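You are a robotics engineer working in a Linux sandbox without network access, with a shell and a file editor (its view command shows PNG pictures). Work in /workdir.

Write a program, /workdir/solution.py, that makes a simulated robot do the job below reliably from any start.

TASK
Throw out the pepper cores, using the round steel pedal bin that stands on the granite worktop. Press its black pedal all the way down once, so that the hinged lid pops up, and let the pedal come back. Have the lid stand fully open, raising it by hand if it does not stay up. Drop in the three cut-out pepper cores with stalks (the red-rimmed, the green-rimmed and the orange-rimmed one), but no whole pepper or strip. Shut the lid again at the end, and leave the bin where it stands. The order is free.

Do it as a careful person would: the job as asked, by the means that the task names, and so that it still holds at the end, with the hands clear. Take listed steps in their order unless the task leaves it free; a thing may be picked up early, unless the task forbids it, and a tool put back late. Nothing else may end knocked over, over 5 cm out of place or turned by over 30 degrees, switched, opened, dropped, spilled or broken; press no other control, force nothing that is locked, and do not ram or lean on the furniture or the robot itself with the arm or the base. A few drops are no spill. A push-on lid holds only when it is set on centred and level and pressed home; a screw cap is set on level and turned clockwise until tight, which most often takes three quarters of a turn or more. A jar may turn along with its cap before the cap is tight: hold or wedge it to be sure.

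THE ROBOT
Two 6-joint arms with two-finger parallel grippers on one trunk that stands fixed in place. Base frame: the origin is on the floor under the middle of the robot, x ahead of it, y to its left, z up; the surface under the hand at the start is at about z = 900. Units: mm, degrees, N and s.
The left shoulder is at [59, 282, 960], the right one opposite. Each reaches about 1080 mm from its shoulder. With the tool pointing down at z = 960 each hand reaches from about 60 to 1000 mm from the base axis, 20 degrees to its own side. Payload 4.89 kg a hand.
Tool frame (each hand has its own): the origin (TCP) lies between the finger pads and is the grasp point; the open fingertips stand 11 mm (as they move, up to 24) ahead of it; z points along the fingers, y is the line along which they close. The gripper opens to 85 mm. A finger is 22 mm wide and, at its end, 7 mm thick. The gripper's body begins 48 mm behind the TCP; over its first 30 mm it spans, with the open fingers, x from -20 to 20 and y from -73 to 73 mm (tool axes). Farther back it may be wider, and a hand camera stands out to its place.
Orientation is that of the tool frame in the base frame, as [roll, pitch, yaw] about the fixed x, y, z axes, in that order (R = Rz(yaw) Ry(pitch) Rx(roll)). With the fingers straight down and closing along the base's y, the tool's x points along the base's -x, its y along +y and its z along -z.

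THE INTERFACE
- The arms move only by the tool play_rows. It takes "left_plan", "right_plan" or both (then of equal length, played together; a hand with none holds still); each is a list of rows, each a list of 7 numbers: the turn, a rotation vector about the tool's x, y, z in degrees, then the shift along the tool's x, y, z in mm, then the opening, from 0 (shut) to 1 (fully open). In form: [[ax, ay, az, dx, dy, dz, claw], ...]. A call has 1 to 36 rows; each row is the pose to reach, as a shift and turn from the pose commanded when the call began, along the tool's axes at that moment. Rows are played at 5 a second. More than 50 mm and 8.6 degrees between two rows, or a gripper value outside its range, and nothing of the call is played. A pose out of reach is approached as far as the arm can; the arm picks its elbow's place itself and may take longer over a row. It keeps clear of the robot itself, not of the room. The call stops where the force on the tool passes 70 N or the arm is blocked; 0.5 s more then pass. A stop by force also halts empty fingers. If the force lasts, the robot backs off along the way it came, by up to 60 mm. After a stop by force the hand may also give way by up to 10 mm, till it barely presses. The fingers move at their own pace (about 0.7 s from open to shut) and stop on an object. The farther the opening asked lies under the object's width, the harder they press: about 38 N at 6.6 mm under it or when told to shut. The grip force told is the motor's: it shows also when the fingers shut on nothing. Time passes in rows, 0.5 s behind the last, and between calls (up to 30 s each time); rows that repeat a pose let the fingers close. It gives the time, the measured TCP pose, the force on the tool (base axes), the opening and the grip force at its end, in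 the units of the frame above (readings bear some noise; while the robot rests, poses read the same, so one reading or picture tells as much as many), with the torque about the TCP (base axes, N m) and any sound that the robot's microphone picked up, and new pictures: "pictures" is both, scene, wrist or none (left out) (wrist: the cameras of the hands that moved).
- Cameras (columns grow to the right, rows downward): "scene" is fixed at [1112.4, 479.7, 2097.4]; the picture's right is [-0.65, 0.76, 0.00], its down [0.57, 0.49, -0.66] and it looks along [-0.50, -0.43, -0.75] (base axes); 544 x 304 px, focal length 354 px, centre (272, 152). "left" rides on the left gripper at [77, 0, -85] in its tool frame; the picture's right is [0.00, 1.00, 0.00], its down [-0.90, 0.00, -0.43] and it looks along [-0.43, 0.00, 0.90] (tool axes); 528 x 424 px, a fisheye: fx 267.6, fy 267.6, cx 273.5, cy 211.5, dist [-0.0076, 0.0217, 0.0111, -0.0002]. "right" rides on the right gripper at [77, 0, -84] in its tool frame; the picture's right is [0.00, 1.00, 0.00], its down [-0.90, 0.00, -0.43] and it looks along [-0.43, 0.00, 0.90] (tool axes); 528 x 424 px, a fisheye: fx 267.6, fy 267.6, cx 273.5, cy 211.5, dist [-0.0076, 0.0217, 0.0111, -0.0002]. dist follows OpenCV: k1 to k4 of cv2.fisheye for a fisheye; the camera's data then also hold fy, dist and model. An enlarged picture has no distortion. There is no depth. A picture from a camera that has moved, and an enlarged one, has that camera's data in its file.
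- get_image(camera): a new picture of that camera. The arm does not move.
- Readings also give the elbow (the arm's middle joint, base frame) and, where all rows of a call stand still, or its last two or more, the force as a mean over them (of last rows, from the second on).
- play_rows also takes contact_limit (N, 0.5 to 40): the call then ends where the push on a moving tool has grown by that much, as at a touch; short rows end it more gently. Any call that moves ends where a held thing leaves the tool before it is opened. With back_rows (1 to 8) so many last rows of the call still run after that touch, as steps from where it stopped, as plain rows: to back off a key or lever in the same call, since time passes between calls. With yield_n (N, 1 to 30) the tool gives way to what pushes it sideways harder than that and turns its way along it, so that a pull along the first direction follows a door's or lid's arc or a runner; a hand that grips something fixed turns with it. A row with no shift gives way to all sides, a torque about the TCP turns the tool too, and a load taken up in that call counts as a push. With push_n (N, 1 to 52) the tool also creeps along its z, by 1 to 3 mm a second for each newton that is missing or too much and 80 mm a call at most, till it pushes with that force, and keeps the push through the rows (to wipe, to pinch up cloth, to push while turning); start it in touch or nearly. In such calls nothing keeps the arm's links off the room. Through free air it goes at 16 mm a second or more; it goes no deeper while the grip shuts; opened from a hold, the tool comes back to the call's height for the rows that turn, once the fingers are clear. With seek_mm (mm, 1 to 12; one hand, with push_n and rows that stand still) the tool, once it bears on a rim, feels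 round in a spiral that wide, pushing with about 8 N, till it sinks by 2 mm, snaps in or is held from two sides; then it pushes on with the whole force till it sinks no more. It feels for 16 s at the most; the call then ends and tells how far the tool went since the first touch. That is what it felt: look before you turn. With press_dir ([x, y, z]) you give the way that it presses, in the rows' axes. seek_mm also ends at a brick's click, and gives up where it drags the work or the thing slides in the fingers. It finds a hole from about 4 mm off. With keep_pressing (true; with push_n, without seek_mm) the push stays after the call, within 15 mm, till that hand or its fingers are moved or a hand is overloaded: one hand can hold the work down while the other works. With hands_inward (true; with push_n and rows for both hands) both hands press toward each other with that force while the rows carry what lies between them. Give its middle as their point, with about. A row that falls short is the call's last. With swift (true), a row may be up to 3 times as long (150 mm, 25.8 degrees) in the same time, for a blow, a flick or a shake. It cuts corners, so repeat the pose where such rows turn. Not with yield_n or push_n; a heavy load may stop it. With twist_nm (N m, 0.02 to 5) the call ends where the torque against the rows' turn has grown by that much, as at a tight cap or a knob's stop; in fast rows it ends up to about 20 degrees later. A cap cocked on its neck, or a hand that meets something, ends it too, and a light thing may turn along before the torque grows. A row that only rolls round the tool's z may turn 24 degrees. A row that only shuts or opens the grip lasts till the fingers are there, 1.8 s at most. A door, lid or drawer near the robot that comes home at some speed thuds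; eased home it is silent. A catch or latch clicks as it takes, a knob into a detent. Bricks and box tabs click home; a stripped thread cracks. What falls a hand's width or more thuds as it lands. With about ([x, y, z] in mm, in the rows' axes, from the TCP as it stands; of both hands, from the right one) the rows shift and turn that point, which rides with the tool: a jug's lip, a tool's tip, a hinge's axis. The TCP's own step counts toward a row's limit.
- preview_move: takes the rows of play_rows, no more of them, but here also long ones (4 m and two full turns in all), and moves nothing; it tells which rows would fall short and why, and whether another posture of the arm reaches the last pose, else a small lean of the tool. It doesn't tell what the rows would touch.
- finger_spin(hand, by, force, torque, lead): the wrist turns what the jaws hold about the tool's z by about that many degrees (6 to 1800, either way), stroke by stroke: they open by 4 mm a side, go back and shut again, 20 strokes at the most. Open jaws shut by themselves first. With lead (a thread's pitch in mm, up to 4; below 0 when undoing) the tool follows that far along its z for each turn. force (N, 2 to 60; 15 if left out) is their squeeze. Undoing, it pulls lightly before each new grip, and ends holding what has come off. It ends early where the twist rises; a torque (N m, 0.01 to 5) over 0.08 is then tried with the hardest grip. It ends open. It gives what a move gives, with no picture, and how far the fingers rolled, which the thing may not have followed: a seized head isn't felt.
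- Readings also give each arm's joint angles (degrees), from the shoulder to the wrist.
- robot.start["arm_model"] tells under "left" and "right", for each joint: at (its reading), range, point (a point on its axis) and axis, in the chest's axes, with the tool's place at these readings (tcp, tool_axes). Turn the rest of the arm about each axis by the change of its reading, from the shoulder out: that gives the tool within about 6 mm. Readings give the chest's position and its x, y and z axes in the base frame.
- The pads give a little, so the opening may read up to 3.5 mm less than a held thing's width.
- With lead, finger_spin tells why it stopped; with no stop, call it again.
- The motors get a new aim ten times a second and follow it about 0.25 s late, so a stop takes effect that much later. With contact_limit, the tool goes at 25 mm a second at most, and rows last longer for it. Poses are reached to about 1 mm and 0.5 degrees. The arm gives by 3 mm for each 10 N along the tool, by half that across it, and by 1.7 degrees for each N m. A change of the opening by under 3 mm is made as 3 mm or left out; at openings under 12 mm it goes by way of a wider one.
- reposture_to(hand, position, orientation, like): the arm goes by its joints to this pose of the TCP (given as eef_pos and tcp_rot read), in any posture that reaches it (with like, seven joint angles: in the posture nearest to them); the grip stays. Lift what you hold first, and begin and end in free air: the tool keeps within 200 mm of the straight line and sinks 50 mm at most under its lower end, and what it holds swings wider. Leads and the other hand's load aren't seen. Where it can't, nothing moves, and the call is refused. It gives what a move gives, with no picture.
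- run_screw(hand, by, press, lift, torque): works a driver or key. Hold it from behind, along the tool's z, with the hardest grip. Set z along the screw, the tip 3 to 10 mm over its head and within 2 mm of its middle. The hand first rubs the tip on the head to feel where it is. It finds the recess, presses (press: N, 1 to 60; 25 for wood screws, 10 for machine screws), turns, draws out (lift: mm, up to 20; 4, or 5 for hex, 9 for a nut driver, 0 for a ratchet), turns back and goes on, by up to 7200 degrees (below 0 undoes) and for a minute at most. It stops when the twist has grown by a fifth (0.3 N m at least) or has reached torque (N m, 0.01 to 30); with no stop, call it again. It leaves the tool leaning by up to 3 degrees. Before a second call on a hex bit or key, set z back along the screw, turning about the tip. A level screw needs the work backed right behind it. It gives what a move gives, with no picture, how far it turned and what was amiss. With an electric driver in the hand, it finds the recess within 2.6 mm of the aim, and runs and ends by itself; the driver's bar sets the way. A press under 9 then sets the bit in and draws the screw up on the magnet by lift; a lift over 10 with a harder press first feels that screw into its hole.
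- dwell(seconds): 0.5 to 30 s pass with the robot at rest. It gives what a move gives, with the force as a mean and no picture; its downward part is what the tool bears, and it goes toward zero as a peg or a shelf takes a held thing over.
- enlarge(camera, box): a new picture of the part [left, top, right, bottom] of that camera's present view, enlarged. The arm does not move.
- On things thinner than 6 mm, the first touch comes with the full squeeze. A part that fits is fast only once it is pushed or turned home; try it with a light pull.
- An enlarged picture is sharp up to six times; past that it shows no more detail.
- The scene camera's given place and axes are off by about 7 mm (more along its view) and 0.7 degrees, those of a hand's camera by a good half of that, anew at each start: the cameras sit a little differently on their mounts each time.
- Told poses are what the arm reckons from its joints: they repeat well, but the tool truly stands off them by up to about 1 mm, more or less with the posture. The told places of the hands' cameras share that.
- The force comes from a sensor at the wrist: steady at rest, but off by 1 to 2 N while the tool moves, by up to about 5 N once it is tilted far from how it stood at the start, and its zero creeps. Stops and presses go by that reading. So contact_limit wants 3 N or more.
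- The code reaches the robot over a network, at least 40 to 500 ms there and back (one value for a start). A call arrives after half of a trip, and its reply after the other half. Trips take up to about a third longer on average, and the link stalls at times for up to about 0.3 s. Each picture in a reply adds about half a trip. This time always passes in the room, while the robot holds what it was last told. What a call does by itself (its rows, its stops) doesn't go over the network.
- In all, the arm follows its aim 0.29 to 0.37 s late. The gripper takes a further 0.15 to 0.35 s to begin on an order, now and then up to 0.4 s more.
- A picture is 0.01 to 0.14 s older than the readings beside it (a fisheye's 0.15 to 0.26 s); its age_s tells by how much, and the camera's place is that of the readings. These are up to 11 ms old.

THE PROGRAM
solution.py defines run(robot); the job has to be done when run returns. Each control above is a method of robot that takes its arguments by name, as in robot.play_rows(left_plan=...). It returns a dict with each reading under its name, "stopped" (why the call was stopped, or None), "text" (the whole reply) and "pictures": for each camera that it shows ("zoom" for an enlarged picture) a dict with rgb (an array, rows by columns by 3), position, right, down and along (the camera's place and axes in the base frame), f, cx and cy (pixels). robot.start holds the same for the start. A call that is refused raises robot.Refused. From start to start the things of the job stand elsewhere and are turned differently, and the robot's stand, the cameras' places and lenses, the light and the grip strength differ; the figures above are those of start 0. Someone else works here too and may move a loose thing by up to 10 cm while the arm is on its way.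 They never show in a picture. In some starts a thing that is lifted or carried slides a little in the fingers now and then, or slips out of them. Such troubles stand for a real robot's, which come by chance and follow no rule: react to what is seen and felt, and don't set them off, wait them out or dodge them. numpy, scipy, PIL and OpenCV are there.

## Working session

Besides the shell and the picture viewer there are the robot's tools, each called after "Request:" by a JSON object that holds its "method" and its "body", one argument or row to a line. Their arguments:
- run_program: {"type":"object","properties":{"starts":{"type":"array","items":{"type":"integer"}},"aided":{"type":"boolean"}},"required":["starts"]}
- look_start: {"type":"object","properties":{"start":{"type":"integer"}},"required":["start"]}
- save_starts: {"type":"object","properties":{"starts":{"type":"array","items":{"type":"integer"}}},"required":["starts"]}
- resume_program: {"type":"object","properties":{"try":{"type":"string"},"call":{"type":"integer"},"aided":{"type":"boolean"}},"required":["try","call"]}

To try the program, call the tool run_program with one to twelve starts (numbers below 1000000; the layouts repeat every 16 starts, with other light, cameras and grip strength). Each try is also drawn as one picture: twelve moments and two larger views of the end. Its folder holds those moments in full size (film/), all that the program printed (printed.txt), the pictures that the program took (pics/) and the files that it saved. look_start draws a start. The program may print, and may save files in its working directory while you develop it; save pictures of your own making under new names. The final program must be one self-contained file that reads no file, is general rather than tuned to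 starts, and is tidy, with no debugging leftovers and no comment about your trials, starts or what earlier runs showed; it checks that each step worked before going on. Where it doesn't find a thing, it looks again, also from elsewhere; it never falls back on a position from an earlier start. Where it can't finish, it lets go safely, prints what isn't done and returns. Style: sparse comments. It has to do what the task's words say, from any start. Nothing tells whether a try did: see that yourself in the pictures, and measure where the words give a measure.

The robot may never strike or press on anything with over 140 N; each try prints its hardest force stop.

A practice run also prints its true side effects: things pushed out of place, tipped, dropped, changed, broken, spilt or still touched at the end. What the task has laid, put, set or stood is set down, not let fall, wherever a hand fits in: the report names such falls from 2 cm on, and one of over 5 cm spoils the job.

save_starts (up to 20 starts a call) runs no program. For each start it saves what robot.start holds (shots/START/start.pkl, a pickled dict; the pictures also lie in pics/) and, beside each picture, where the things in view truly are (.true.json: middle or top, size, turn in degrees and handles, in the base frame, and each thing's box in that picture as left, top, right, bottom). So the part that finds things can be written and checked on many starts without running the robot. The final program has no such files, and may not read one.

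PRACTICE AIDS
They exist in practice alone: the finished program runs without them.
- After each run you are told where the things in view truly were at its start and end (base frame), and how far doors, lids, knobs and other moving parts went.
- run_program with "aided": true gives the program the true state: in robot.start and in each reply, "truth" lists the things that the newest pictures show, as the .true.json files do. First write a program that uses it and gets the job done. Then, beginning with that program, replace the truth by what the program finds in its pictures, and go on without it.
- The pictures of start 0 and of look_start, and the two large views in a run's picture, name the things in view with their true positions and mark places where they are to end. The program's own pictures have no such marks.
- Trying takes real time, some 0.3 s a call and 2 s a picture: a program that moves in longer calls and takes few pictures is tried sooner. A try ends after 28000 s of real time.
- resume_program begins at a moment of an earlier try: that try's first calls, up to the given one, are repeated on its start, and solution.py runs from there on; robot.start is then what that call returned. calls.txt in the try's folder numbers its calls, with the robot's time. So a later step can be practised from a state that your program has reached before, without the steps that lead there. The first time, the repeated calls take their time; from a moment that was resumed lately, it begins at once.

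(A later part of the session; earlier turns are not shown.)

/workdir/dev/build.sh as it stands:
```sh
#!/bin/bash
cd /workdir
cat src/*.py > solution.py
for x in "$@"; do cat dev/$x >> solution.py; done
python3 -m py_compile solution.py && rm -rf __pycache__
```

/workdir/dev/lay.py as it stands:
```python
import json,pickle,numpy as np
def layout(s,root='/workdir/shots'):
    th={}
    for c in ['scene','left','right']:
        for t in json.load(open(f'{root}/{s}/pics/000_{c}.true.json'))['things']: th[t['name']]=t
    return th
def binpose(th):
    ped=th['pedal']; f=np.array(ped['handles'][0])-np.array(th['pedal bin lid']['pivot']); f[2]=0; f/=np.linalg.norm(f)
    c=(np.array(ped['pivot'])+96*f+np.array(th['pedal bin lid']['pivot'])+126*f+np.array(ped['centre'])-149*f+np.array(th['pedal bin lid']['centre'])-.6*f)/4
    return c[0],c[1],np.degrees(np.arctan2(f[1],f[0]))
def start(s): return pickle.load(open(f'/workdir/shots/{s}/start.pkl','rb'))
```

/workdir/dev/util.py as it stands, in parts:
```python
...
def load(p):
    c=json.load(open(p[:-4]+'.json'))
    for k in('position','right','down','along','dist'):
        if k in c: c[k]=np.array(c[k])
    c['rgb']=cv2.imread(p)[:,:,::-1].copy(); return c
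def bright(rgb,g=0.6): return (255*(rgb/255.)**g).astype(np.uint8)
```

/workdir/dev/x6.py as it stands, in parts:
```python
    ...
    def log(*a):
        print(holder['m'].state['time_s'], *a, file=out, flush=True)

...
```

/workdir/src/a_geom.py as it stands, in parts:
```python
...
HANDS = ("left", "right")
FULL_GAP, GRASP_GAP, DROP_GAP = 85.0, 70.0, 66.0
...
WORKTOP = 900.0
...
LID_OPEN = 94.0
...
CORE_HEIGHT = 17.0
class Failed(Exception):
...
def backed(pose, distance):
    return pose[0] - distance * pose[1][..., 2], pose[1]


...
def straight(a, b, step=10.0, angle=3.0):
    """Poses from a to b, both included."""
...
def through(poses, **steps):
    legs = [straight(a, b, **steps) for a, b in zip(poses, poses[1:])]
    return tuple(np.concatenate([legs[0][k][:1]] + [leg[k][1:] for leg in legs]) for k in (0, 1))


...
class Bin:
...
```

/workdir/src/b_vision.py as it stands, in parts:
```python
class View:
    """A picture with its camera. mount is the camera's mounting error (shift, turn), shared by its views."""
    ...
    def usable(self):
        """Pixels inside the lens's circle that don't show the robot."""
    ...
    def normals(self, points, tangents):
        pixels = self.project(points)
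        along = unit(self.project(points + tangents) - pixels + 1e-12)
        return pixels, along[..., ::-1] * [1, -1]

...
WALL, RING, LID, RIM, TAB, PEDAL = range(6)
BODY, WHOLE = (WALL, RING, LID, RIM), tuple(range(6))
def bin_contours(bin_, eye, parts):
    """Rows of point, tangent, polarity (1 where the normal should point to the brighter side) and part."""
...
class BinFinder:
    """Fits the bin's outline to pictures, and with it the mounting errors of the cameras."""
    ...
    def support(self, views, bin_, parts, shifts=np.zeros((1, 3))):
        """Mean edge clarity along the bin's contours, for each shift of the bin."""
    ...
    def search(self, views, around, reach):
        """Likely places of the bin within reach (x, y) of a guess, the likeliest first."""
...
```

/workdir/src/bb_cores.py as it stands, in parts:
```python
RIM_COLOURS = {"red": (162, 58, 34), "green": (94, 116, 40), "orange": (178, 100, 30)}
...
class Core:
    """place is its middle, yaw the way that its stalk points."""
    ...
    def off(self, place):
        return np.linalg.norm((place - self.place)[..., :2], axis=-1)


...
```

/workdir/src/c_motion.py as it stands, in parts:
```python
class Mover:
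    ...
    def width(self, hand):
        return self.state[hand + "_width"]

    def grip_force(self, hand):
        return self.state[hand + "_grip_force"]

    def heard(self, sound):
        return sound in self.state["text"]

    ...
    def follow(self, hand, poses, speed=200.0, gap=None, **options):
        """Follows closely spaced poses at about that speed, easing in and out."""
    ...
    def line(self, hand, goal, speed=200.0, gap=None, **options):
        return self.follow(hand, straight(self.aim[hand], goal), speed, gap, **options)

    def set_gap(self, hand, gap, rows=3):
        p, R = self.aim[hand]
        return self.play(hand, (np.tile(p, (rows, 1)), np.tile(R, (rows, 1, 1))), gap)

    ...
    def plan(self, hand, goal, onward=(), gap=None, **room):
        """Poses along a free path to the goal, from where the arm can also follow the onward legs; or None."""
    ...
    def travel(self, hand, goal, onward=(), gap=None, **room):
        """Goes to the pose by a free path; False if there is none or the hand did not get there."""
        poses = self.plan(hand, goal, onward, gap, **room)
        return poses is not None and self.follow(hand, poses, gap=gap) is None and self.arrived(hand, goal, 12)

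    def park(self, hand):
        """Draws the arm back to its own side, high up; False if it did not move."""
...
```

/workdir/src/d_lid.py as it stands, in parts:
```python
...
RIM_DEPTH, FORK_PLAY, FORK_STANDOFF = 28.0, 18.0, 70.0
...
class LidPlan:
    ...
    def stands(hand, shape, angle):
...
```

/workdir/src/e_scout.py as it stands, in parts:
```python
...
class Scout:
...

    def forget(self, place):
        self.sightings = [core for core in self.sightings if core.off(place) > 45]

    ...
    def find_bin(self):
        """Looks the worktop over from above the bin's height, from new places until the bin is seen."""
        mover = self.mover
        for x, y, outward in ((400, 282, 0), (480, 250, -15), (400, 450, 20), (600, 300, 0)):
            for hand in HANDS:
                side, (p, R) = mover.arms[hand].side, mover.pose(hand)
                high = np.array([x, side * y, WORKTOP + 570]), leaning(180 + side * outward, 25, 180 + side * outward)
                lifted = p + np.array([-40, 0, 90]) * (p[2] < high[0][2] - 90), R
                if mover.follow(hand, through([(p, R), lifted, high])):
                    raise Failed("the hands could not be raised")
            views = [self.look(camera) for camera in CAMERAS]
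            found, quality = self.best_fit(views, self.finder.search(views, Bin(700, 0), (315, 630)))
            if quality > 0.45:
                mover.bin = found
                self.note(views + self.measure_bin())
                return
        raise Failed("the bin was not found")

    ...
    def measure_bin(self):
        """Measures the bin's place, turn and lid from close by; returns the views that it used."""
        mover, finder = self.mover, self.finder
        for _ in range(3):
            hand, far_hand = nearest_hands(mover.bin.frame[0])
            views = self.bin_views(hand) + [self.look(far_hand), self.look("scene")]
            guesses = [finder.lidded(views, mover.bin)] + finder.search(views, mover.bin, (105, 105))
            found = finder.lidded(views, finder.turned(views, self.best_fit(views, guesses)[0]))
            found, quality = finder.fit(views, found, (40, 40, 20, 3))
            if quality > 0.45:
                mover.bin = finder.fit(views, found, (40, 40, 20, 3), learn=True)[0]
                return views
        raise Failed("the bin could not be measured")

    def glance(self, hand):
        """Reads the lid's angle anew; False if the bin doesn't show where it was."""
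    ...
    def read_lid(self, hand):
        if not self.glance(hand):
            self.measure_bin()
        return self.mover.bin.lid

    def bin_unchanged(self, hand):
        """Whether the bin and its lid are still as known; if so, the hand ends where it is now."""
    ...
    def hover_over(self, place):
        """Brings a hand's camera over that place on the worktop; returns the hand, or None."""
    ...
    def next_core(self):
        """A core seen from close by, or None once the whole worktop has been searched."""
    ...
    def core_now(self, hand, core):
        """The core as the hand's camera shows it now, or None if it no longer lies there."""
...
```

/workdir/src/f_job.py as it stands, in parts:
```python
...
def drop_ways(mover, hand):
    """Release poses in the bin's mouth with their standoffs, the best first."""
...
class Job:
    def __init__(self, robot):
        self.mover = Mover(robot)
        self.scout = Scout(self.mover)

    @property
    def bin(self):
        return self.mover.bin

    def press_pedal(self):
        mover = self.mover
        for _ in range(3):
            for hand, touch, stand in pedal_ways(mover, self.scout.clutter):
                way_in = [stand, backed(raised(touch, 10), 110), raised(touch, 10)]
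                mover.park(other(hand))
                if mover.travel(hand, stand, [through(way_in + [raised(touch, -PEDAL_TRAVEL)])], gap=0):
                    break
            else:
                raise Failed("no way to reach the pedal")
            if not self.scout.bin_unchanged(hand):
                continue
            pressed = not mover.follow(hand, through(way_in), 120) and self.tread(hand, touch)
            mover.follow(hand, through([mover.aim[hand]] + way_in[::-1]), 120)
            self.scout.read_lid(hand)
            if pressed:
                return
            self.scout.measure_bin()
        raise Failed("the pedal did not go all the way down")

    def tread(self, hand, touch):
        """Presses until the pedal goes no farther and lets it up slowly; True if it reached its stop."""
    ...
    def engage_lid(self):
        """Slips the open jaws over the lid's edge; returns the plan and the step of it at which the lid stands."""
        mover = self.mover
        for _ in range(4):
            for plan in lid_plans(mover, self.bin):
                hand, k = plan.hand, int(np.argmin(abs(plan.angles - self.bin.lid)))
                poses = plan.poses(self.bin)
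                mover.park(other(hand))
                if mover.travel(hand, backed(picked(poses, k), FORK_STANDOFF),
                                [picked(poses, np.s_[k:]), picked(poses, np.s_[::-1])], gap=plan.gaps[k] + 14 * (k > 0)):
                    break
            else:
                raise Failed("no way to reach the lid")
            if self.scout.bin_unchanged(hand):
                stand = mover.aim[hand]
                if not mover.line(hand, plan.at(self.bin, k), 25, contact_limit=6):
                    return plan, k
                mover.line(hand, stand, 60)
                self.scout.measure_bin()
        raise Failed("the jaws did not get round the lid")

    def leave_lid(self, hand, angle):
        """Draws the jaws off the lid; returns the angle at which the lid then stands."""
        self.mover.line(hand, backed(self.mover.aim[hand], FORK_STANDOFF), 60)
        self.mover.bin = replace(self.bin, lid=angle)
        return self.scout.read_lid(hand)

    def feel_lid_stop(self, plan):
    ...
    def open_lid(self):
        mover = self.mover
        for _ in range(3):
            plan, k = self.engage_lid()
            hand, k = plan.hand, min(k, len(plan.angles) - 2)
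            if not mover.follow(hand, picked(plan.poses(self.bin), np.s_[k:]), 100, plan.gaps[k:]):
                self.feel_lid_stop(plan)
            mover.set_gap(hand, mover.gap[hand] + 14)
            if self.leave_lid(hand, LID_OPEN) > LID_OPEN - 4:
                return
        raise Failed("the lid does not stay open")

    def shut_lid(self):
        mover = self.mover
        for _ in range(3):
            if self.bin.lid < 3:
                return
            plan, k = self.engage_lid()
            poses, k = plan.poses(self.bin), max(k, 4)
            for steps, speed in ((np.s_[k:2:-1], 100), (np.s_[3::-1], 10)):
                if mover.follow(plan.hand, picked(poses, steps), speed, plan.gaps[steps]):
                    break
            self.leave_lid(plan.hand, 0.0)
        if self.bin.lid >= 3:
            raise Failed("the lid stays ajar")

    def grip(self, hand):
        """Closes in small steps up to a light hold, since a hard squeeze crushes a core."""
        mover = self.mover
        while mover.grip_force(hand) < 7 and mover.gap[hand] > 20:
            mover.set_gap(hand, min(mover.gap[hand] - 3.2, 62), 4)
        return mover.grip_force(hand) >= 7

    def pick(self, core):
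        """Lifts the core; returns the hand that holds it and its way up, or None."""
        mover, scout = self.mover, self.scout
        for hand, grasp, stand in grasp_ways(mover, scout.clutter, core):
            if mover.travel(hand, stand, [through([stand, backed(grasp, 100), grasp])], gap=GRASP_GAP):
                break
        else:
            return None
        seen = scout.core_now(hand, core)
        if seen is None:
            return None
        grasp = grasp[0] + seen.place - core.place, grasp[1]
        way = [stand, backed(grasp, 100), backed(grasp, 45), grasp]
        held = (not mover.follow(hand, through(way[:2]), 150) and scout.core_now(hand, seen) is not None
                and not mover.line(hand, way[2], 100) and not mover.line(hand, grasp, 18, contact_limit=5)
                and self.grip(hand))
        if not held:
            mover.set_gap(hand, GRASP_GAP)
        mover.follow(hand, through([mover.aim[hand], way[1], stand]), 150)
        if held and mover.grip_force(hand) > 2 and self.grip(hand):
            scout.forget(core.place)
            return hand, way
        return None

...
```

View /workdir/runs/019_start34/film.png

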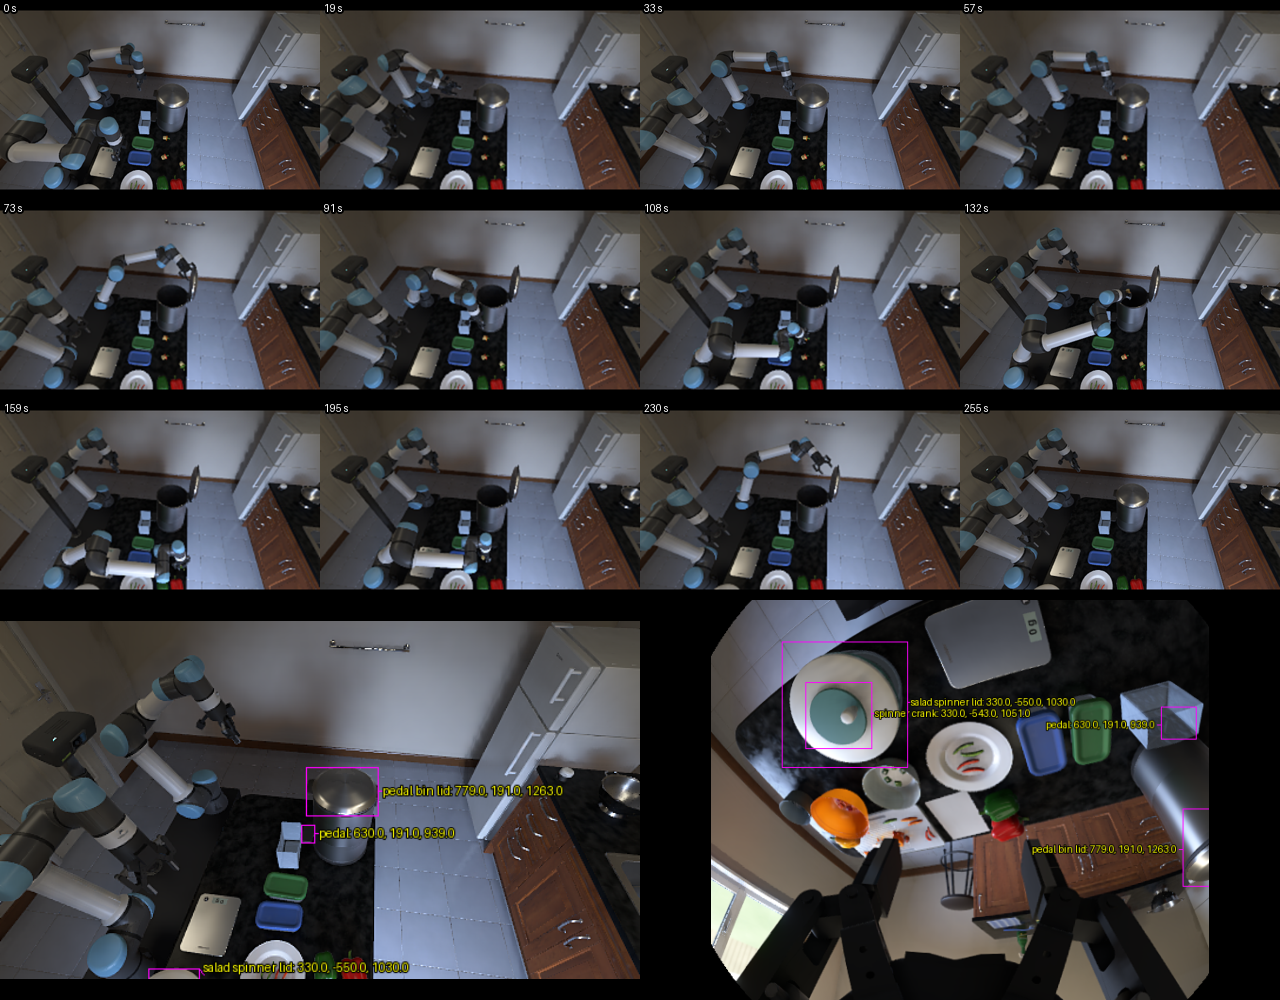

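```bash
cd /workdir && python3 - <<'E'
p='src/c_motion.py'; s=open(p).read()
s=s.replace('''    def heard(self''','''    def holds(self, hand):
        return self.grip_force(hand) > 2 and self.width(hand) > 10

    def heard(self''')
s=s.replace('''    def set_gap(self''','''    def retreat(self, hand, way, speed=150.0):
        """Goes back through the poses, and on again after a stop."""
        for pose in way:
            if self.line(hand, pose, speed):
                self.line(hand, pose, speed / 2)

    def set_gap(self''')
open(p,'w').write(s)
p='src/f_job.py'; s=open(p).read()
s=s.replace("mover.follow(hand, through([mover.aim[hand]] + way_in[::-1]), 120)","mover.retreat(hand, way_in[::-1])")
s=s.replace('''                mover.line(hand, stand, 60)
''','''                mover.retreat(hand, [stand], 60)
''')
s=s.replace("self.mover.line(hand, backed(self.mover.aim[hand], FORK_STANDOFF), 60)","self.mover.retreat(hand, [backed(self.mover.aim[hand], FORK_STANDOFF)], 60)")
old=s[s.index('        mover.follow(hand, through([mover.aim[hand], way[1], stand]), 150)'):]
new='''        mover.retreat(hand, way[1::-1])
        if held and mover.holds(hand) and self.grip(hand):
            scout.forget(core.place)
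            return hand, way
        return None

    def put_back(self, hand, way):
        mover = self.mover
        if not mover.travel(hand, way[0]):
            raise Failed("a core is still in the hand")
        if not mover.follow(hand, through(way[:3]), 100):
            mover.line(hand, way[3], 18, contact_limit=4)
        mover.set_gap(hand, GRASP_GAP)
        mover.retreat(hand, way[1::-1])

    def throw_out(self, hand):
        """Carries the held core into the bin's mouth and lets go; False if it didn't get there."""
        mover = self.mover
        for _ in range(4):
            for drop, stand in drop_ways(mover, hand):
                path = mover.plan(hand, stand, [straight(stand, drop)])
                if path is not None:
                    break
            else:
                return False
            over = not mover.follow(hand, path) and mover.holds(hand) and self.scout.bin_unchanged(hand)
            if not mover.holds(hand) or not self.bin.is_open:
                return False
            if over:
                blocked = mover.line(hand, drop, 100) and mover.holds(hand)
                if not blocked:
                    mover.set_gap(hand, DROP_GAP, 6)
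                mover.retreat(hand, [stand], 120)
                if not blocked:
                    return True
        return False

    def clear_cores(self):
        mover, scout, thrown = self.mover, self.scout, 0
        for _ in range(12):
            if not self.bin.is_open:
                self.open_lid()
            core = scout.next_core()
            if core is None:
                break
            hand, way = self.pick(core) or (None, None)
            if hand is None:
                continue
            mover.arms[hand].loaded = True
            try:
                if self.throw_out(hand):
                    thrown += 1
                else:
                    scout.expect(core, core.place if mover.holds(hand) else mover.pose(hand)[0])
            finally:
                if mover.holds(hand):
                    self.put_back(hand, way)
                mover.arms[hand].loaded = False
            if thrown == len(RIM_COLOURS):
                return
        raise Failed(f"only {thrown} of the three are known to be in the bin")

    def clear_hands(self):
        for hand in HANDS:
            self.mover.park(hand)


def run(robot):
    job = Job(robot)
    try:
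        job.scout.find_bin()
    except (Failed, robot.Refused) as reason:
        print(f"Nothing is done: {reason}.")
        return
    for name, step in (("pressing the pedal", job.press_pedal), ("raising the lid", job.open_lid),
                       ("throwing out the cores", job.clear_cores), ("shutting the lid", job.shut_lid),
                       ("drawing the hands back", job.clear_hands)):
        try:
            step()
        except (Failed, robot.Refused) as reason:
            print(f"Not done: {name} ({reason}).")
'''
s=s.replace(old,new)
s=s.replace('''            if self.leave_lid(hand, LID_OPEN) > LID_OPEN - 4:
                return''','''            self.leave_lid(hand, LID_OPEN)
            if self.bin.is_open:
                return''')
s=s.replace('''        """Draws the jaws off the lid; returns the angle at which the lid then stands."""''','''        """Draws the jaws off the lid, which should then stand at that angle, and reads how it does stand."""''')
s=s.replace("        return self.scout.read_lid(hand)\n","        self.scout.read_lid(hand)\n")
s=s.replace('''        for _ in range(3):
            if self.bin.lid < 3:
                return
''','''        for _ in range(3):
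            if self.bin.is_shut:
                return
''').replace("if self.bin.lid >= 3:","if not self.bin.is_shut:")
open(p,'w').write(s)
p='src/a_geom.py'; s=open(p).read()
s=s.replace('''    @property
    def frame(self):''','''    @property
    def is_open(self):
        return self.lid > LID_OPEN - 4

    @property
    def is_shut(self):
        return self.lid < 3

    @property
    def frame(self):''')
open(p,'w').write(s)
p='src/e_scout.py'; s=open(p).read()
s=s.replace('''    def forget(self''','''    def expect(self, core, above):
        """Has the next search begin under that point."""
        self.sightings.append(replace(core, place=np.r_[above[:2], WORKTOP + CORE_HEIGHT], match=1.0))

    def forget(self''')
s=s.replace('''            self.measure_bin()
        return self.mover.bin.lid
''','''            self.measure_bin()
''')
open(p,'w').write(s)
E
dev/build.sh x6.py
cat > dev/chk.py <<'E'
import sys,glob,re
for d in sorted(glob.glob(f'/workdir/runs/{sys.argv[1]}*')):
    L=open(d+'/log.txt').read().split('\n')
    f=lambda pat:[l for l in L if re.search(pat,l)]
    q=[float(re.search(r'([\d.]+)\]$',L[i-1]).group(1)) for i,l in enumerate(L) if ' glance ' in l]
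    m=[float(x) for l in f(' core_now ') for x in re.findall(r'-> Core.* m([\d.]+)',l)]
    print(d[14:],'meas',len(f('measure_bin')),'hover',len(f('hover_over')),'pick',len(f(' pick ')),'thrown',len(f('throw_out.*True')),'thud',len(f('thud')),'glq %.2f'%min(q or [0]),'now %.2f'%min(m or [0]),'noreach',len(f('no reach')),L[-2],open(d+'/printed.txt').read().strip()[-300:])
    for l in f('STOP|glance.*False|core_now.*None|grip.*False|tread.*False|hover_over.*None'): print('     ',l[:200])
E
```

```text
(no output)
```

Request:
{"method": "run_program", "body": {
  "starts": [32,33,35,36,37,38,39,40]
}}

```text
start 32: the program ran to its end; ended at 275 s after 150 calls; force stops 0; side effects: none; picture: runs/020_start32/film.png
truly, at the start (base frame, mm): pedal middle [608.0, 288.0, 939.0], turned to -0.0 degrees (shut 0.0, open 6.0); pedal bin lid middle [716.0, 186.0, 1263.0], turned to -0.0 degrees (shut 0.0, open 94.0); red pepper core middle [865.0, -289.0, 917.0], turned -48.0 degrees; green pepper core middle [919.0, -215.0, 918.0], turned -7.0 degrees; orange pepper core middle [670.0, -85.0, 917.0], turned -89.0 degrees; lid middle [585.0, -305.0, 959.0], turned -178.0 degrees; lid middle [585.0, -185.0, 959.0], turned 178.0 degrees; food box middle [585.0, -305.0, 930.0], turned -178.0 degrees; food box middle [585.0, -185.0, 930.0], turned 178.0 degrees; pedal bin middle [717.0, 185.0, 1072.0], turned -133.0 degrees; kitchen scale middle [330.0, -350.0, 909.0], turned -180.0 degrees; green pepper strip middle [589.0, -478.0, 911.0], turned -98.0 degrees; green pepper strip middle [564.0, -496.0, 911.0], turned 104.0 degrees; kitchen scale tare button middle [275.0, -264.0, 919.0], slid to -0.0 (shut 0.0, open 2.0); freezer bag middle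 [565.0, 0.0, 957.0]; dinner plate middle [600.0, -490.0, 910.0], turned 90.0 degrees
truly, at the end (base frame, mm): pedal middle [605.0, 286.0, 939.0], turned to -0.0 degrees (shut 0.0, open 6.0); pedal bin lid middle [715.0, 185.0, 1263.0], turned to -0.0 degrees (shut 0.0, open 94.0); orange pepper core middle [793.0, 138.0, 944.0], turned -158.0 degrees
truly, parts that move: pedal turns from 0 (shut) to 6 (open) degrees: -0 at the start, -0 to 6.5 on the way, -0 at the end; pedal bin lid turns from 0 (shut) to 94 (open) degrees: -0 at the start, -0 to 94 on the way, -0 at the end; kitchen scale tare button slides from 0 (shut) to 2 (open) mm: -0 at the start, -0 to -0 on the way, -0 at the end; second island drawer slides from 0 (shut) to 475 (open) mm: 0 at the start, 0 to 0 on the way, 0 at the end

start 33: the program ran to its end; ended at 1081 s after 626 calls; force stops 0; side effects: none; picture: runs/020_start33/film.png
truly, at the start (base frame, mm): pedal middle [598.0, -260.0, 939.0], turned to -0.0 degrees (shut 0.0, open 6.0); pedal bin lid middle [747.0, -266.0, 1263.0], turned to -0.0 degrees (shut 0.0, open 94.0); red pepper core middle [604.0, 59.0, 917.0], turned -168.0 degrees; green pepper core middle [485.0, 261.0, 918.0], turned -179.0 degrees; orange pepper core middle [605.0, 269.0, 917.0], turned -13.0 degrees; red bell pepper middle [480.0, 398.0, 936.0], turned -70.0 degrees; green bell pepper middle [575.0, 414.0, 934.0], turned 105.0 degrees; pedal bin middle [748.0, -266.0, 1072.0], turned -92.0 degrees; lid middle [765.0, 255.0, 959.0], turned 2.0 degrees; lid middle [765.0, 135.0, 959.0], turned -2.0 degrees; food box middle [765.0, 255.0, 930.0], turned 2.0 degrees; red pepper strip middle [710.0, 444.0, 912.0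], turned -102.0 degrees; food box middle [765.0, 135.0, 930.0], turned -2.0 degrees; red pepper strip middle [735.0, 452.0, 911.0], turned -81.0 degrees; flat paper towel middle [530.0, 555.0, 900.0], its own corners [[421.0, 619.0, 900.0], [429.0, 480.0, 900.0], [639.0, 491.0, 900.0], [631.0, 630.0, 900.0]], 100% lying open; green pepper strip middle [761.0, 428.0, 911.0], turned 82.0 degrees
truly, at the end (base frame, mm): pedal middle [600.0, -265.0, 939.0], turned to -0.0 degrees (shut 0.0, open 6.0); pedal bin lid middle [749.0, -267.0, 1263.0], turned to -0.0 degrees (shut 0.0, open 94.0); green pepper core middle [485.0, 255.0, 918.0], turned -170.0 degrees; orange pepper core middle [605.0, 269.0, 917.0], turned -13.0 degrees
truly, parts that move: pedal turns from 0 (shut) to 6 (open) degrees: -0 at the start, -0 to 6.5 on the way, -0 at the end; pedal bin lid turns from 0 (shut) to 94 (open) degrees: -0 at the start, -0 to 94 on the way, -0 at the end
Not done: throwing out the cores (only 1 of the three are known to be in the bin).

start 35: the program ran to its end; ended at 279 s after 148 calls; force stops 0; side effects: none; picture: runs/020_start35/film.png
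truly, at the start (base frame, mm): pedal middle [779.0, 65.0, 939.0], turned to -0.0 degrees (shut 0.0, open 6.0); pedal bin lid middle [828.0, -76.0, 1263.0], turned to -0.0 degrees (shut 0.0, open 94.0); red pepper core middle [781.0, -384.0, 917.0], turned 58.0 degrees; green pepper core middle [715.0, -293.0, 918.0], turned 109.0 degrees; orange pepper core middle [906.0, -346.0, 917.0], turned 70.0 degrees; freezer bag middle [615.0, -250.0, 957.0]; lid middle [635.0, -435.0, 959.0], turned 178.0 degrees; food box middle [635.0, -435.0, 930.0], turned 178.0 degrees; lid middle [635.0, -555.0, 959.0], turned -178.0 degrees; food box middle [635.0, -555.0, 930.0], turned -178.0 degrees; kitchen scale tare button middle [325.0, -514.0, 919.0], slid to -0.0 (shut 0.0, open 2.0)
truly, at the end (base frame, mm): pedal middle [777.0, 65.0, 939.0], turned to -0.0 degrees (shut 0.0, open 6.0); pedal bin lid middle [827.0, -76.0, 1263.0], turned to -0.0 degrees (shut 0.0, open 94.0); red pepper core middle [819.0, 5.0, 940.0], turned 163.0 degrees; green pepper core middle [884.0, -16.0, 940.0], turned 119.0 degrees
truly, parts that move: pedal turns from 0 (shut) to 6 (open) degrees: -0 at the start, -0 to 6.5 on the way, -0 at the end; pedal bin lid turns from 0 (shut) to 94 (open) degrees: -0 at the start, -0 to 94 on the way, -0 at the end; kitchen scale tare button slides from 0 (shut) to 2 (open) mm: -0 at the start, -0 to -0 on the way, -0 at the end; top island drawer slides from 0 (shut) to 475 (open) mm: 0 at the start, 0 to 0 on the way, 0 at the end; right island cupboard door turns from 0 (shut) to 108 (open) degrees: 0 at the start, 0 to 0 on the way, 0 at the end

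start 36: the program ran to its end; ended at 348 s after 153 calls; force stops 0; side effects: none; picture: runs/020_start36/film.png
truly, at the start (base frame, mm): pedal middle [783.0, -229.0, 939.0], turned to -0.0 degrees (shut 0.0, open 6.0); pedal bin lid middle [823.0, -86.0, 1263.0], turned to -0.0 degrees (shut 0.0, open 94.0); red pepper core middle [880.0, 151.0, 917.0], turned -112.0 degrees; green pepper core middle [830.0, 303.0, 918.0], turned 15.0 degrees; orange pepper core middle [719.0, 129.0, 917.0], turned -171.0 degrees; red bell pepper middle [730.0, 448.0, 936.0], turned -70.0 degrees; pedal bin middle [823.0, -85.0, 1072.0], turned -16.0 degrees
truly, at the end (base frame, mm): pedal middle [779.0, -229.0, 939.0], turned to -0.0 degrees (shut 0.0, open 6.0); pedal bin lid middle [821.0, -87.0, 1263.0], turned to -0.0 degrees (shut 0.0, open 94.0); red pepper core middle [832.0, -63.0, 941.0], turned 175.0 degrees; bin top [821.0, -86.0, 924.0], turned -17.0 degrees; green pepper core middle [827.0, -111.0, 940.0], turned -151.0 degrees
truly, parts that move: pedal turns from 0 (shut) to 6 (open) degrees: -0 at the start, -0 to 6.5 on the way, -0 at the end; pedal bin lid turns from 0 (shut) to 94 (open) degrees: -0 at the start, -0 to 94 on the way, -0 at the end

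start 37: the program ran to its end; ended at 298 s after 151 calls; force stops 0; side effects: none; picture: runs/020_start37/film.png
truly, at the start (base frame, mm): pedal middle [716.0, -87.0, 939.0], turned to -0.0 degrees (shut 0.0, open 6.0); pedal bin lid middle [794.0, -213.0, 1263.0], turned to -0.0 degrees (shut 0.0, open 94.0); red pepper core middle [703.0, 54.0, 917.0], turned -158.0 degrees; green pepper core middle [815.0, 221.0, 918.0], turned 99.0 degrees; orange pepper core middle [721.0, 162.0, 917.0], turned 150.0 degrees; red bell pepper middle [730.0, 348.0, 936.0], turned -70.0 degrees; pedal bin middle [795.0, -214.0, 1072.0], turned -148.0 degrees; green bell pepper middle [825.0, 364.0, 934.0], turned 105.0 degrees
truly, at the end (base frame, mm): pedal middle [714.0, -87.0, 939.0], turned to -0.0 degrees (shut 0.0, open 6.0); pedal bin lid middle [794.0, -213.0, 1263.0], turned to -0.0 degrees (shut 0.0, open 94.0); orange pepper core middle [741.0, -231.0, 944.0], turned 82.0 degrees
truly, parts that move: pedal turns from 0 (shut) to 6 (open) degrees: -0 at the start, -0 to 6.5 on the way, -0 at the end; pedal bin lid turns from 0 (shut) to 94 (open) degrees: -0 at the start, -0 to 94 on the way, -0 at the end; right island cupboard door turns from 0 (shut) to 108 (open) degrees: 0 at the start, 0 to 0 on the way, 0 at the end; top island drawer slides from 0 (shut) to 475 (open) mm: 0 at the start, 0 to 0 on the way, 0 at the end; second island drawer slides from 0 (shut) to 475 (open) mm: 0 at the start, 0 to 0 on the way, 0 at the end

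start 38: the program ran to its end; ended at 242 s after 144 calls; force stops 0; side effects: none; picture: runs/020_start38/film.png
truly, at the start (base frame, mm): pedal middle [494.0, -149.0, 939.0], turned to -0.0 degrees (shut 0.0, open 6.0); pedal bin lid middle [617.0, -232.0, 1263.0], turned to -0.0 degrees (shut 0.0, open 94.0); red pepper core middle [456.0, 78.0, 917.0], turned -3.0 degrees; green pepper core middle [502.0, 258.0, 918.0], turned -82.0 degrees; orange pepper core middle [538.0, 111.0, 917.0], turned 108.0 degrees; red bell pepper middle [480.0, 398.0, 936.0], turned -70.0 degrees; green bell pepper middle [575.0, 414.0, 934.0], turned 105.0 degrees; pedal bin middle [618.0, -233.0, 1072.0], turned -124.0 degrees; lid middle [765.0, 255.0, 959.0], turned 2.0 degrees; lid middle [765.0, 135.0, 959.0], turned -2.0 degrees; food box middle [765.0, 255.0, 930.0], turned 2.0 degrees; red pepper strip middle [710.0, 444.0, 912.0], turned -102.0 degrees; food box middle [765.0, 135.0, 930.0], turned -2.0 degrees; red pepper strip middle [735.0, 452.0, 911.0], turned -81.0 degrees; flat paper towel middle [530.0, 555.0, 900.0], its own corners [[421.0, 619.0, 900.0], [429.0, 480.0, 900.0], [639.0, 491.0, 900.0], [631.0, 630.0, 900.0]], 100% lying open; green pepper strip middle [761.0, 428.0, 911.0], turned 82.0 degrees
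truly, at the end (base frame, mm): pedal middle [494.0, -149.0, 939.0], turned to -0.0 degrees (shut 0.0, open 6.0); pedal bin lid middle [617.0, -233.0, 1263.0], turned to -0.0 degrees (shut 0.0, open 94.0); red pepper core middle [560.0, -177.0, 940.0], turned 96.0 degrees; orange pepper core middle [641.0, -309.0, 940.0], turned -65.0 degrees
truly, parts that move: pedal turns from 0 (shut) to 6 (open) degrees: -0 at the start, -0 to 6.5 on the way, -0 at the end; pedal bin lid turns from 0 (shut) to 94 (open) degrees: -0 at the start, -0 to 94 on the way, -0 at the end; right island cupboard door turns from 0 (shut) to 108 (open) degrees: 0 at the start, 0 to 0 on the way, 0 at the end; top island drawer slides from 0 (shut) to 475 (open) mm: 0 at the start, 0 to 0 on the way, 0 at the end

start 39: the program ran to its end; ended at 247 s after 145 calls; force stops 0; side effects: none; picture: runs/020_start39/film.png
truly, at the start (base frame, mm): pedal middle [596.0, -198.0, 939.0], turned to -0.0 degrees (shut 0.0, open 6.0); pedal bin lid middle [730.0, -264.0, 1263.0], turned to -0.0 degrees (shut 0.0, open 94.0); red pepper core middle [542.0, 271.0, 917.0], turned 176.0 degrees; green pepper core middle [514.0, 95.0, 918.0], turned -131.0 degrees; orange pepper core middle [439.0, 219.0, 917.0], turned -172.0 degrees; red bell pepper middle [480.0, 398.0, 936.0], turned -70.0 degrees; green bell pepper middle [575.0, 414.0, 934.0], turned 105.0 degrees; pedal bin middle [731.0, -264.0, 1072.0], turned -116.0 degrees; lid middle [765.0, 255.0, 959.0], turned 2.0 degrees; lid middle [765.0, 135.0, 959.0], turned -2.0 degrees; food box middle [765.0, 255.0, 930.0], turned 2.0 degrees; red pepper strip middle [710.0, 444.0, 912.0], turned -102.0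 degrees; food box middle [765.0, 135.0, 930.0], turned -2.0 degrees; red pepper strip middle [735.0, 452.0, 911.0], turned -81.0 degrees; flat paper towel middle [530.0, 555.0, 900.0], its own corners [[421.0, 619.0, 900.0], [429.0, 480.0, 900.0], [639.0, 491.0, 900.0], [631.0, 630.0, 900.0]], 100% lying open; green pepper strip middle [761.0, 428.0, 911.0], turned 82.0 degrees
truly, at the end (base frame, mm): pedal middle [595.0, -200.0, 939.0], turned to -0.0 degrees (shut 0.0, open 6.0); pedal bin lid middle [730.0, -264.0, 1263.0], turned to -0.0 degrees (shut 0.0, open 94.0); red pepper core middle [727.0, -274.0, 941.0], turned 116.0 degrees
truly, parts that move: pedal turns from 0 (shut) to 6 (open) degrees: -0 at the start, -0 to 6.5 on the way, -0 at the end; pedal bin lid turns from 0 (shut) to 94 (open) degrees: -0 at the start, -0 to 94 on the way, -0 at the end; top island drawer slides from 0 (shut) to 475 (open) mm: 0 at the start, 0 to 0 on the way, 0 at the end

start 40: the program ran to its end; ended at 275 s after 149 calls; force stops 0; side effects: none; picture: runs/020_start40/film.png
truly, at the start (base frame, mm): pedal middle [622.0, 144.0, 939.0], turned to -0.0 degrees (shut 0.0, open 6.0); pedal bin lid middle [754.0, 213.0, 1263.0], turned to -0.0 degrees (shut 0.0, open 94.0); red pepper core middle [936.0, -263.0, 917.0], turned -149.0 degrees; green pepper core middle [771.0, -245.0, 918.0], turned 160.0 degrees; orange pepper core middle [912.0, -37.0, 917.0], turned -8.0 degrees; lid middle [635.0, -255.0, 959.0], turned -178.0 degrees; lid middle [635.0, -135.0, 959.0], turned 178.0 degrees; food box middle [635.0, -255.0, 930.0], turned -178.0 degrees; kitchen scale middle [380.0, -300.0, 909.0], turned -180.0 degrees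; pedal bin middle [755.0, 213.0, 1072.0], turned -63.0 degrees; food box middle [635.0, -135.0, 930.0], turned 178.0 degrees; kitchen scale tare button middle [325.0, -214.0, 919.0], slid to -0.0 (shut 0.0, open 2.0); freezer bag middle [613.0, 55.0, 950.0]; green pepper strip middle [614.0, -446.0, 911.0], turned 104.0 degrees; green pepper strip middle [639.0, -428.0, 911.0], turned -98.0 degrees; spinner crank middle [380.0, -593.0, 1051.0], turned to 0.0 degrees (shut 0.0, open 360.0)
truly, at the end (base frame, mm): pedal middle [621.0, 145.0, 939.0], turned to -0.0 degrees (shut 0.0, open 6.0); pedal bin lid middle [754.0, 213.0, 1263.0], turned to -0.0 degrees (shut 0.0, open 94.0); spinner crank middle [380.0, -593.0, 1051.0], turned to 0.0 degrees (shut 0.0, open 360.0)
truly, parts that move: pedal turns from 0 (shut) to 6 (open) degrees: -0 at the start, -0 to 6.5 on the way, -0 at the end; pedal bin lid turns from 0 (shut) to 94 (open) degrees: -0 at the start, -0 to 94 on the way, -0 at the end; kitchen scale tare button slides from 0 (shut) to 2 (open) mm: -0 at the start, -0 to -0 on the way, -0 at the end; spinner crank turns from 0 (shut) to 360 (open) degrees: 0 at the start, 0 to 0 on the way, 0 at the end; top island drawer slides from 0 (shut) to 475 (open) mm: 0 at the start, 0 to 0 on the way, 0 at the end; right island cupboard door turns from 0 (shut) to 108 (open) degrees: 0 at the start, 0 to 0 on the way, 0 at the end
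```

```bash
cd /workdir && python3 dev/chk.py 020
```

```text
020_start32 meas 1 hover 3 pick 3 thrown 3 thud 3 glq 0.69 now 0.70 noreach 0 275.0 cpu 17 
020_start33 meas 1 hover 12 pick 12 thrown 1 thud 1 glq 0.59 now 0.80 noreach 2 1080.5 cpu 43 Not done: throwing out the cores (only 1 of the three are known to be in the bin).
      359.7 !! STOP left [607.8  44.5 926.5] [-1.  -0.3  0.2] 41.1 5.1 stopped in row 4 (left hand): the held thing left the tool; the commanded pose is now the measured one ['stopped in row 4 (left hand): 
      601.5 !! STOP left [486.2 262.2 926.3] [-0.8  0.  -0.4] 38.4 14.1 stopped in row 15 (left hand): the force on the tool changed by as much as was asked; the commanded pose now lies on the row's line, a
      779.4 !! STOP left [486.5 262.1 926.6] [-0.2 -0.2 -0.9] 38.4 13.6 stopped in row 15 (left hand): the force on the tool changed by as much as was asked; the commanded pose now lies on the row's line, a
020_start35 meas 1 hover 3 pick 3 thrown 3 thud 3 glq 0.59 now 0.85 noreach 0 278.6 cpu 17 
020_start36 meas 1 hover 3 pick 3 thrown 3 thud 3 glq 0.62 now 0.86 noreach 1 347.5 cpu 19 
      152.5 !! STOP left [875.7 151.6 929.5] [ 0.6 -0.2  0.6] 40.9 0.3 stopped in row 4 (left hand): the held thing left the tool; the commanded pose is now the measured one ['stopped in row 4 (left hand): 
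      280.5 !! STOP left [830.3 304.1 928.3] [ 0.1  0.  -0.1] 40.9 1.4 stopped in row 4 (left hand): the held thing left the tool; the commanded pose is now the measured one ['stopped in row 4 (left hand): 
020_start37 meas 1 hover 3 pick 3 thrown 3 thud 3 glq 0.60 now 0.88 noreach 0 297.6 cpu 16 
      142.6 !! STOP left [700.   54.5 926.6] [0.7 0.6 1.1] 41.0 3.3 stopped in row 4 (left hand): the held thing left the tool; the commanded pose is now the measured one ['stopped in row 4 (left hand): the
      194.9 !! STOP left [815.9 223.4 926.2] [0.3 0.6 0.9] 40.7 1.2 stopped in row 4 (left hand): the held thing left the tool; the commanded pose is now the measured one ['stopped in row 4 (left hand): the
      246.9 !! STOP left [718.  164.5 926.3] [0.4 0.5 1. ] 41.0 2.4 stopped in row 4 (left hand): the held thing left the tool; the commanded pose is now the measured one ['stopped in row 4 (left hand): the
020_start38 meas 1 hover 3 pick 3 thrown 3 thud 3 glq 0.58 now 0.87 noreach 0 242.2 cpu 14 
      195.1 !! STOP left [535.7 114.4 926.4] [-0.3  1.   0.3] 40.5 5.9 stopped in row 4 (left hand): the held thing left the tool; the commanded pose is now the measured one ['stopped in row 4 (left hand): 
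020_start39 meas 1 hover 3 pick 3 thrown 3 thud 3 glq 0.64 now 0.82 noreach 0 246.6 cpu 14 
020_start40 meas 1 hover 3 pick 3 thrown 3 thud 3 glq 0.61 now 0.86 noreach 2 275.1 cpu 15 
      124.5 !! STOP right [ 930.4 -267.1  931. ] [ 0.5 -0.2  0.5] 41.4 0.1 stopped in row 4 (right hand): the held thing left the tool; the commanded pose is now the measured one ['stopped in row 4 (right h
```

```bash
cd /workdir && grep -v -E " look | fit " runs/020_start33/log.txt | cut -c1-210 | sed -n '8,62p'
```

```text
53.2 glance [right] -> True
53.2 press_pedal [] -> None
53.2 park [left] -> False
58.5 glance [right] -> True
58.5 bin_unchanged [right] -> True
63.4 engage_lid [] -> [plan right, 0]
83.8 glance [right] -> True
83.8 leave_lid [right, 94.00] -> None
88.4 hover_over [[602.  56. 917.]] -> left
88.4 note [[Vleft]] -> [Core(red [602.  56. 917.] 190 m0.91), Core(orange [602. 262. 917.] 345 m0.89), Core(green [484. 252. 917.] 180 m0.84)]
88.4 next_core [] -> Core(red [602.  56. 917.] 190 m0.91)
91.3 core_now [left, Core(red [602.  56. 917.] 190 m0.91)] -> Core(red [604.  56. 917.] 195 m0.90)
93.6 core_now [left, Core(red [604.  56. 917.] 195 m0.90)] -> Core(red [602.  56. 917.] 190 m0.88)
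114.5 grip [left] -> True
118.5 grip [left] -> True
118.5 pick [Core(red [602.  56. 917.] 190 m0.91)] -> [left, [pose[ 602.   56. 1131.] z[ 0.  0. -1.], pose[ 604.   56. 1026.] z[ 0.  0. -1.], pose[604.  56. 971.] z[ 0.  0. -1.], pose[604.  56. 926.] z[ 0.  0. -
122.5 glance [left] -> True
122.5 bin_unchanged [left] -> True
122.5 throw_out [left] -> False
143.2 park [left] -> True
145.0 glance [right] -> True
145.0 bin_unchanged [right] -> True
150.0 engage_lid [] -> [plan right, 29]
165.9 glance [right] -> True
165.9 leave_lid [right, 94.00] -> None
170.4 hover_over [[602.  56. 917.]] -> left
170.4 note [[Vleft]] -> [Core(red [604.  52. 917.] 195 m0.92), Core(orange [602. 260. 917.] 345 m0.89), Core(green [484. 252. 917.] 180 m0.85)]
170.4 next_core [] -> Core(red [604.  52. 917.] 195 m0.92)
173.3 core_now [left, Core(red [604.  52. 917.] 195 m0.92)] -> Core(red [604.  52. 917.] 195 m0.91)
175.5 core_now [left, Core(red [604.  52. 917.] 195 m0.91)] -> Core(red [604.  52. 917.] 195 m0.88)
196.6 grip [left] -> True
200.6 grip [left] -> True
200.6 pick [Core(red [604.  52. 917.] 195 m0.92)] -> [left, [pose[ 604.   52. 1131.] z[ 0.  0. -1.], pose[ 604.   52. 1026.] z[ 0.  0. -1.], pose[604.  52. 971.] z[ 0.  0. -1.], pose[604.  52. 926.] z[ 0.  0. -
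204.5 glance [left] -> True
204.5 bin_unchanged [left] -> True
204.5 throw_out [left] -> False
225.7 park [left] -> True
227.4 glance [right] -> True
227.4 bin_unchanged [right] -> True
232.4 engage_lid [] -> [plan right, 29]
247.9 glance [right] -> True
247.9 leave_lid [right, 94.00] -> None
252.4 hover_over [[604.  52. 917.]] -> left
252.4 note [[Vleft]] -> [Core(red [604.  50. 917.] 195 m0.91), Core(orange [602. 260. 917.] 345 m0.89), Core(green [484. 252. 917.] 180 m0.84)]
252.4 next_core [] -> Core(red [604.  50. 917.] 195 m0.91)
255.2 core_now [left, Core(red [604.  50. 917.] 195 m0.91)] -> Core(red [606.  48. 917.] 195 m0.92)
257.5 core_now [left, Core(red [606.  48. 917.] 195 m0.92)] -> Core(red [606.  48. 917.] 195 m0.88)
279.0 grip [left] -> True
283.0 grip [left] -> True
283.0 pick [Core(red [604.  50. 917.] 195 m0.91)] -> [left, [pose[ 604.   50. 1131.] z[ 0.  0. -1.], pose[ 606.   48. 1026.] z[ 0.  0. -1.], pose[606.  48. 971.] z[ 0.  0. -1.], pose[606.  48. 926.] z[ 0.  0. -
286.8 glance [left] -> True
286.8 bin_unchanged [left] -> True
286.8 throw_out [left] -> False
308.3 park [left] -> True
310.1 glance [right] -> True
```

```bash
cd /workdir && grep -B3 "glance \[left\]" runs/020_start33/log.txt | grep -E "fit|look" | cut -c1-120 | head -12; grep -h -B1 "glance" runs/0{19,20}*/log.txt | grep fit | sed 's/.*lid //; s/).*//' | sort -n | uniq -c | awk '{printf "%s×%s ",$2,$1}'; ls runs/020_start33/pics | head -50 | tr '\n' ' '
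cat > dev/rv.py <<'E'
exec(open('/workdir/dev/off.py').read())
import json,glob
def rviews(run,idx=None):
    rec=json.load(open(f'/workdir/runs/{run}/rec.json')); pngs=sorted(f for f in glob.glob(f'/workdir/runs/{run}/pics/*.png') if not f.split('/')[-1].startswith('000'))
    assert len(pngs)==len(rec),(len(pngs),len(rec))
    out=[]
    for k in (range(1,len(rec)+1) if idx is None else idx):
        r=rec[k-1]; v=View(load(pngs[k-1]),r['cam'],np.array(r['mount']),np.array(r['spheres'])); v.png=pngs[k-1]; v.bin=r['bin'] and Bin(*r['bin']); v.t=r['t']; out.append(v)
    return out
def draw(v,b,scale=2,parts=WHOLE):
    im=cv2.resize(bright(v.rgb,0.7)[:,:,::-1].copy(),None,fx=scale,fy=scale,interpolation=cv2.INTER_CUBIC)
    m=cv2.resize(v.usable.astype(np.uint8),im.shape[1::-1],interpolation=cv2.INTER_NEAREST)==0
    im[m]=im[m]*0.7+np.array([60,0,0])
    if b is not None:
      rows=bin_contours(b,v.position,parts); px,n=v.normals(rows[:,:3],rows[:,3:6])
      for p,nn,k in zip(px,n,rows[:,7]):
        p=(p+.5)*scale-.5; col=[(0,255,0),(0,255,255),(255,255,0),(255,0,255),(0,0,255),(0,128,255)][int(k)]
        cv2.circle(im,tuple(np.rint(p*8).astype(int)),10,col,-1,cv2.LINE_AA,3)
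    return im
def sheet(ims,cols,out='/tmp/m.png'):
    H=max(i.shape[0] for i in ims); W=max(i.shape[1] for i in ims)
    S=np.zeros((H*((len(ims)+cols-1)//cols),W*cols,3),np.uint8)
    for k,i in enumerate(ims): S[k//cols*H:k//cols*H+i.shape[0],k%cols*W:k%cols*W+i.shape[1]]=i
    cv2.imwrite(out,S)
E
```

```text
122.5 look 19 left
122.5 look 20 scene
122.5 fit  -> [Bin(746.5 -268.2 177.0 lid 89.0), 0.60]
204.5 look 28 left
204.5 look 29 scene
204.5 fit  -> [Bin(746.3 -267.3 177.2 lid 89.0), 0.65]
286.8 look 37 left
286.8 look 38 scene
286.8 fit  -> [Bin(746.5 -267.4 177.2 lid 89.0), 0.63]
369.6 look 46 left
369.6 look 47 scene
369.6 fit  -> [Bin(746.2 -267.2 178.0 lid 93.4), 0.70]
-0.2×5 -0.1×5 -0.0×5 0.0×1 0.1×5 0.2×1 0.3×3 0.5×1 0.6×3 0.7×3 0.9×1 1.0×1 1.2×2 89.0×11 92.6×1 93.3×1 93.4×2 93.5×1 93.6×5 93.7×21 93.8×11 93.9×6 94.0×5 94.1×1 94.2×1 94.3×4 94.4×1 94.5×1 94.8×1 95.6×1 000_left.json 000_left.png 000_right.json 000_right.png 000_scene.json 000_scene.png 004_left.json 004_left.png 005_right.json 005_right.png 006_scene.json 006_scene.png 009_right.json 009_right.png 013_right.json 013_right.png 014_left.json 014_left.png 015_scene.json 015_scene.png 021_right.json 021_right.png 022_scene.json 022_scene.png 037_right.json 037_right.png 038_scene.json 038_scene.png 041_right.json 041_right.png 043_scene.json 043_scene.png 057_right.json 057_right.png 058_scene.json 058_scene.png 061_left.json 061_left.png 065_left.json 065_left.png 067_left.json 067_left.png 088_left.json 088_left.png 089_scene.json 089_scene.png 104_right.json 104_right.png 105_scene.json 105_scene.png 
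```

```bash
cd /workdir && cat > /tmp/g.py <<'E'
exec(open('/workdir/dev/rv.py').read())
V=rviews('020_start33',[19,20]); b=V[0].bin; print(b)
F=BinFinder(); A=np.arange(80,99,2.)
for vs in ([V[0]],[V[1]],V): print(np.round([F.support(vs,replace(b,lid=a),(LID,RIM,TAB))[0]*100 for a in A]))
sheet([draw(V[0],b,1.5),cv2.resize(draw(V[1],b,3)[:636,:792],None,fx=1,fy=1)],2)
E
python3 /tmp/g.py
```

```text
Bin(x=746.7675129099232, y=-265.02050896928125, yaw=177.56489635677215, lid=93.68874606369451, pedal=44.0)
[33. 33. 33. 34. 34. 34. 35. 35. 34. 33.]
[37. 37. 35. 35. 53. 57. 56. 54. 35. 31.]
[43. 43. 42. 42. 55. 58. 57. 55. 42. 38.]
```

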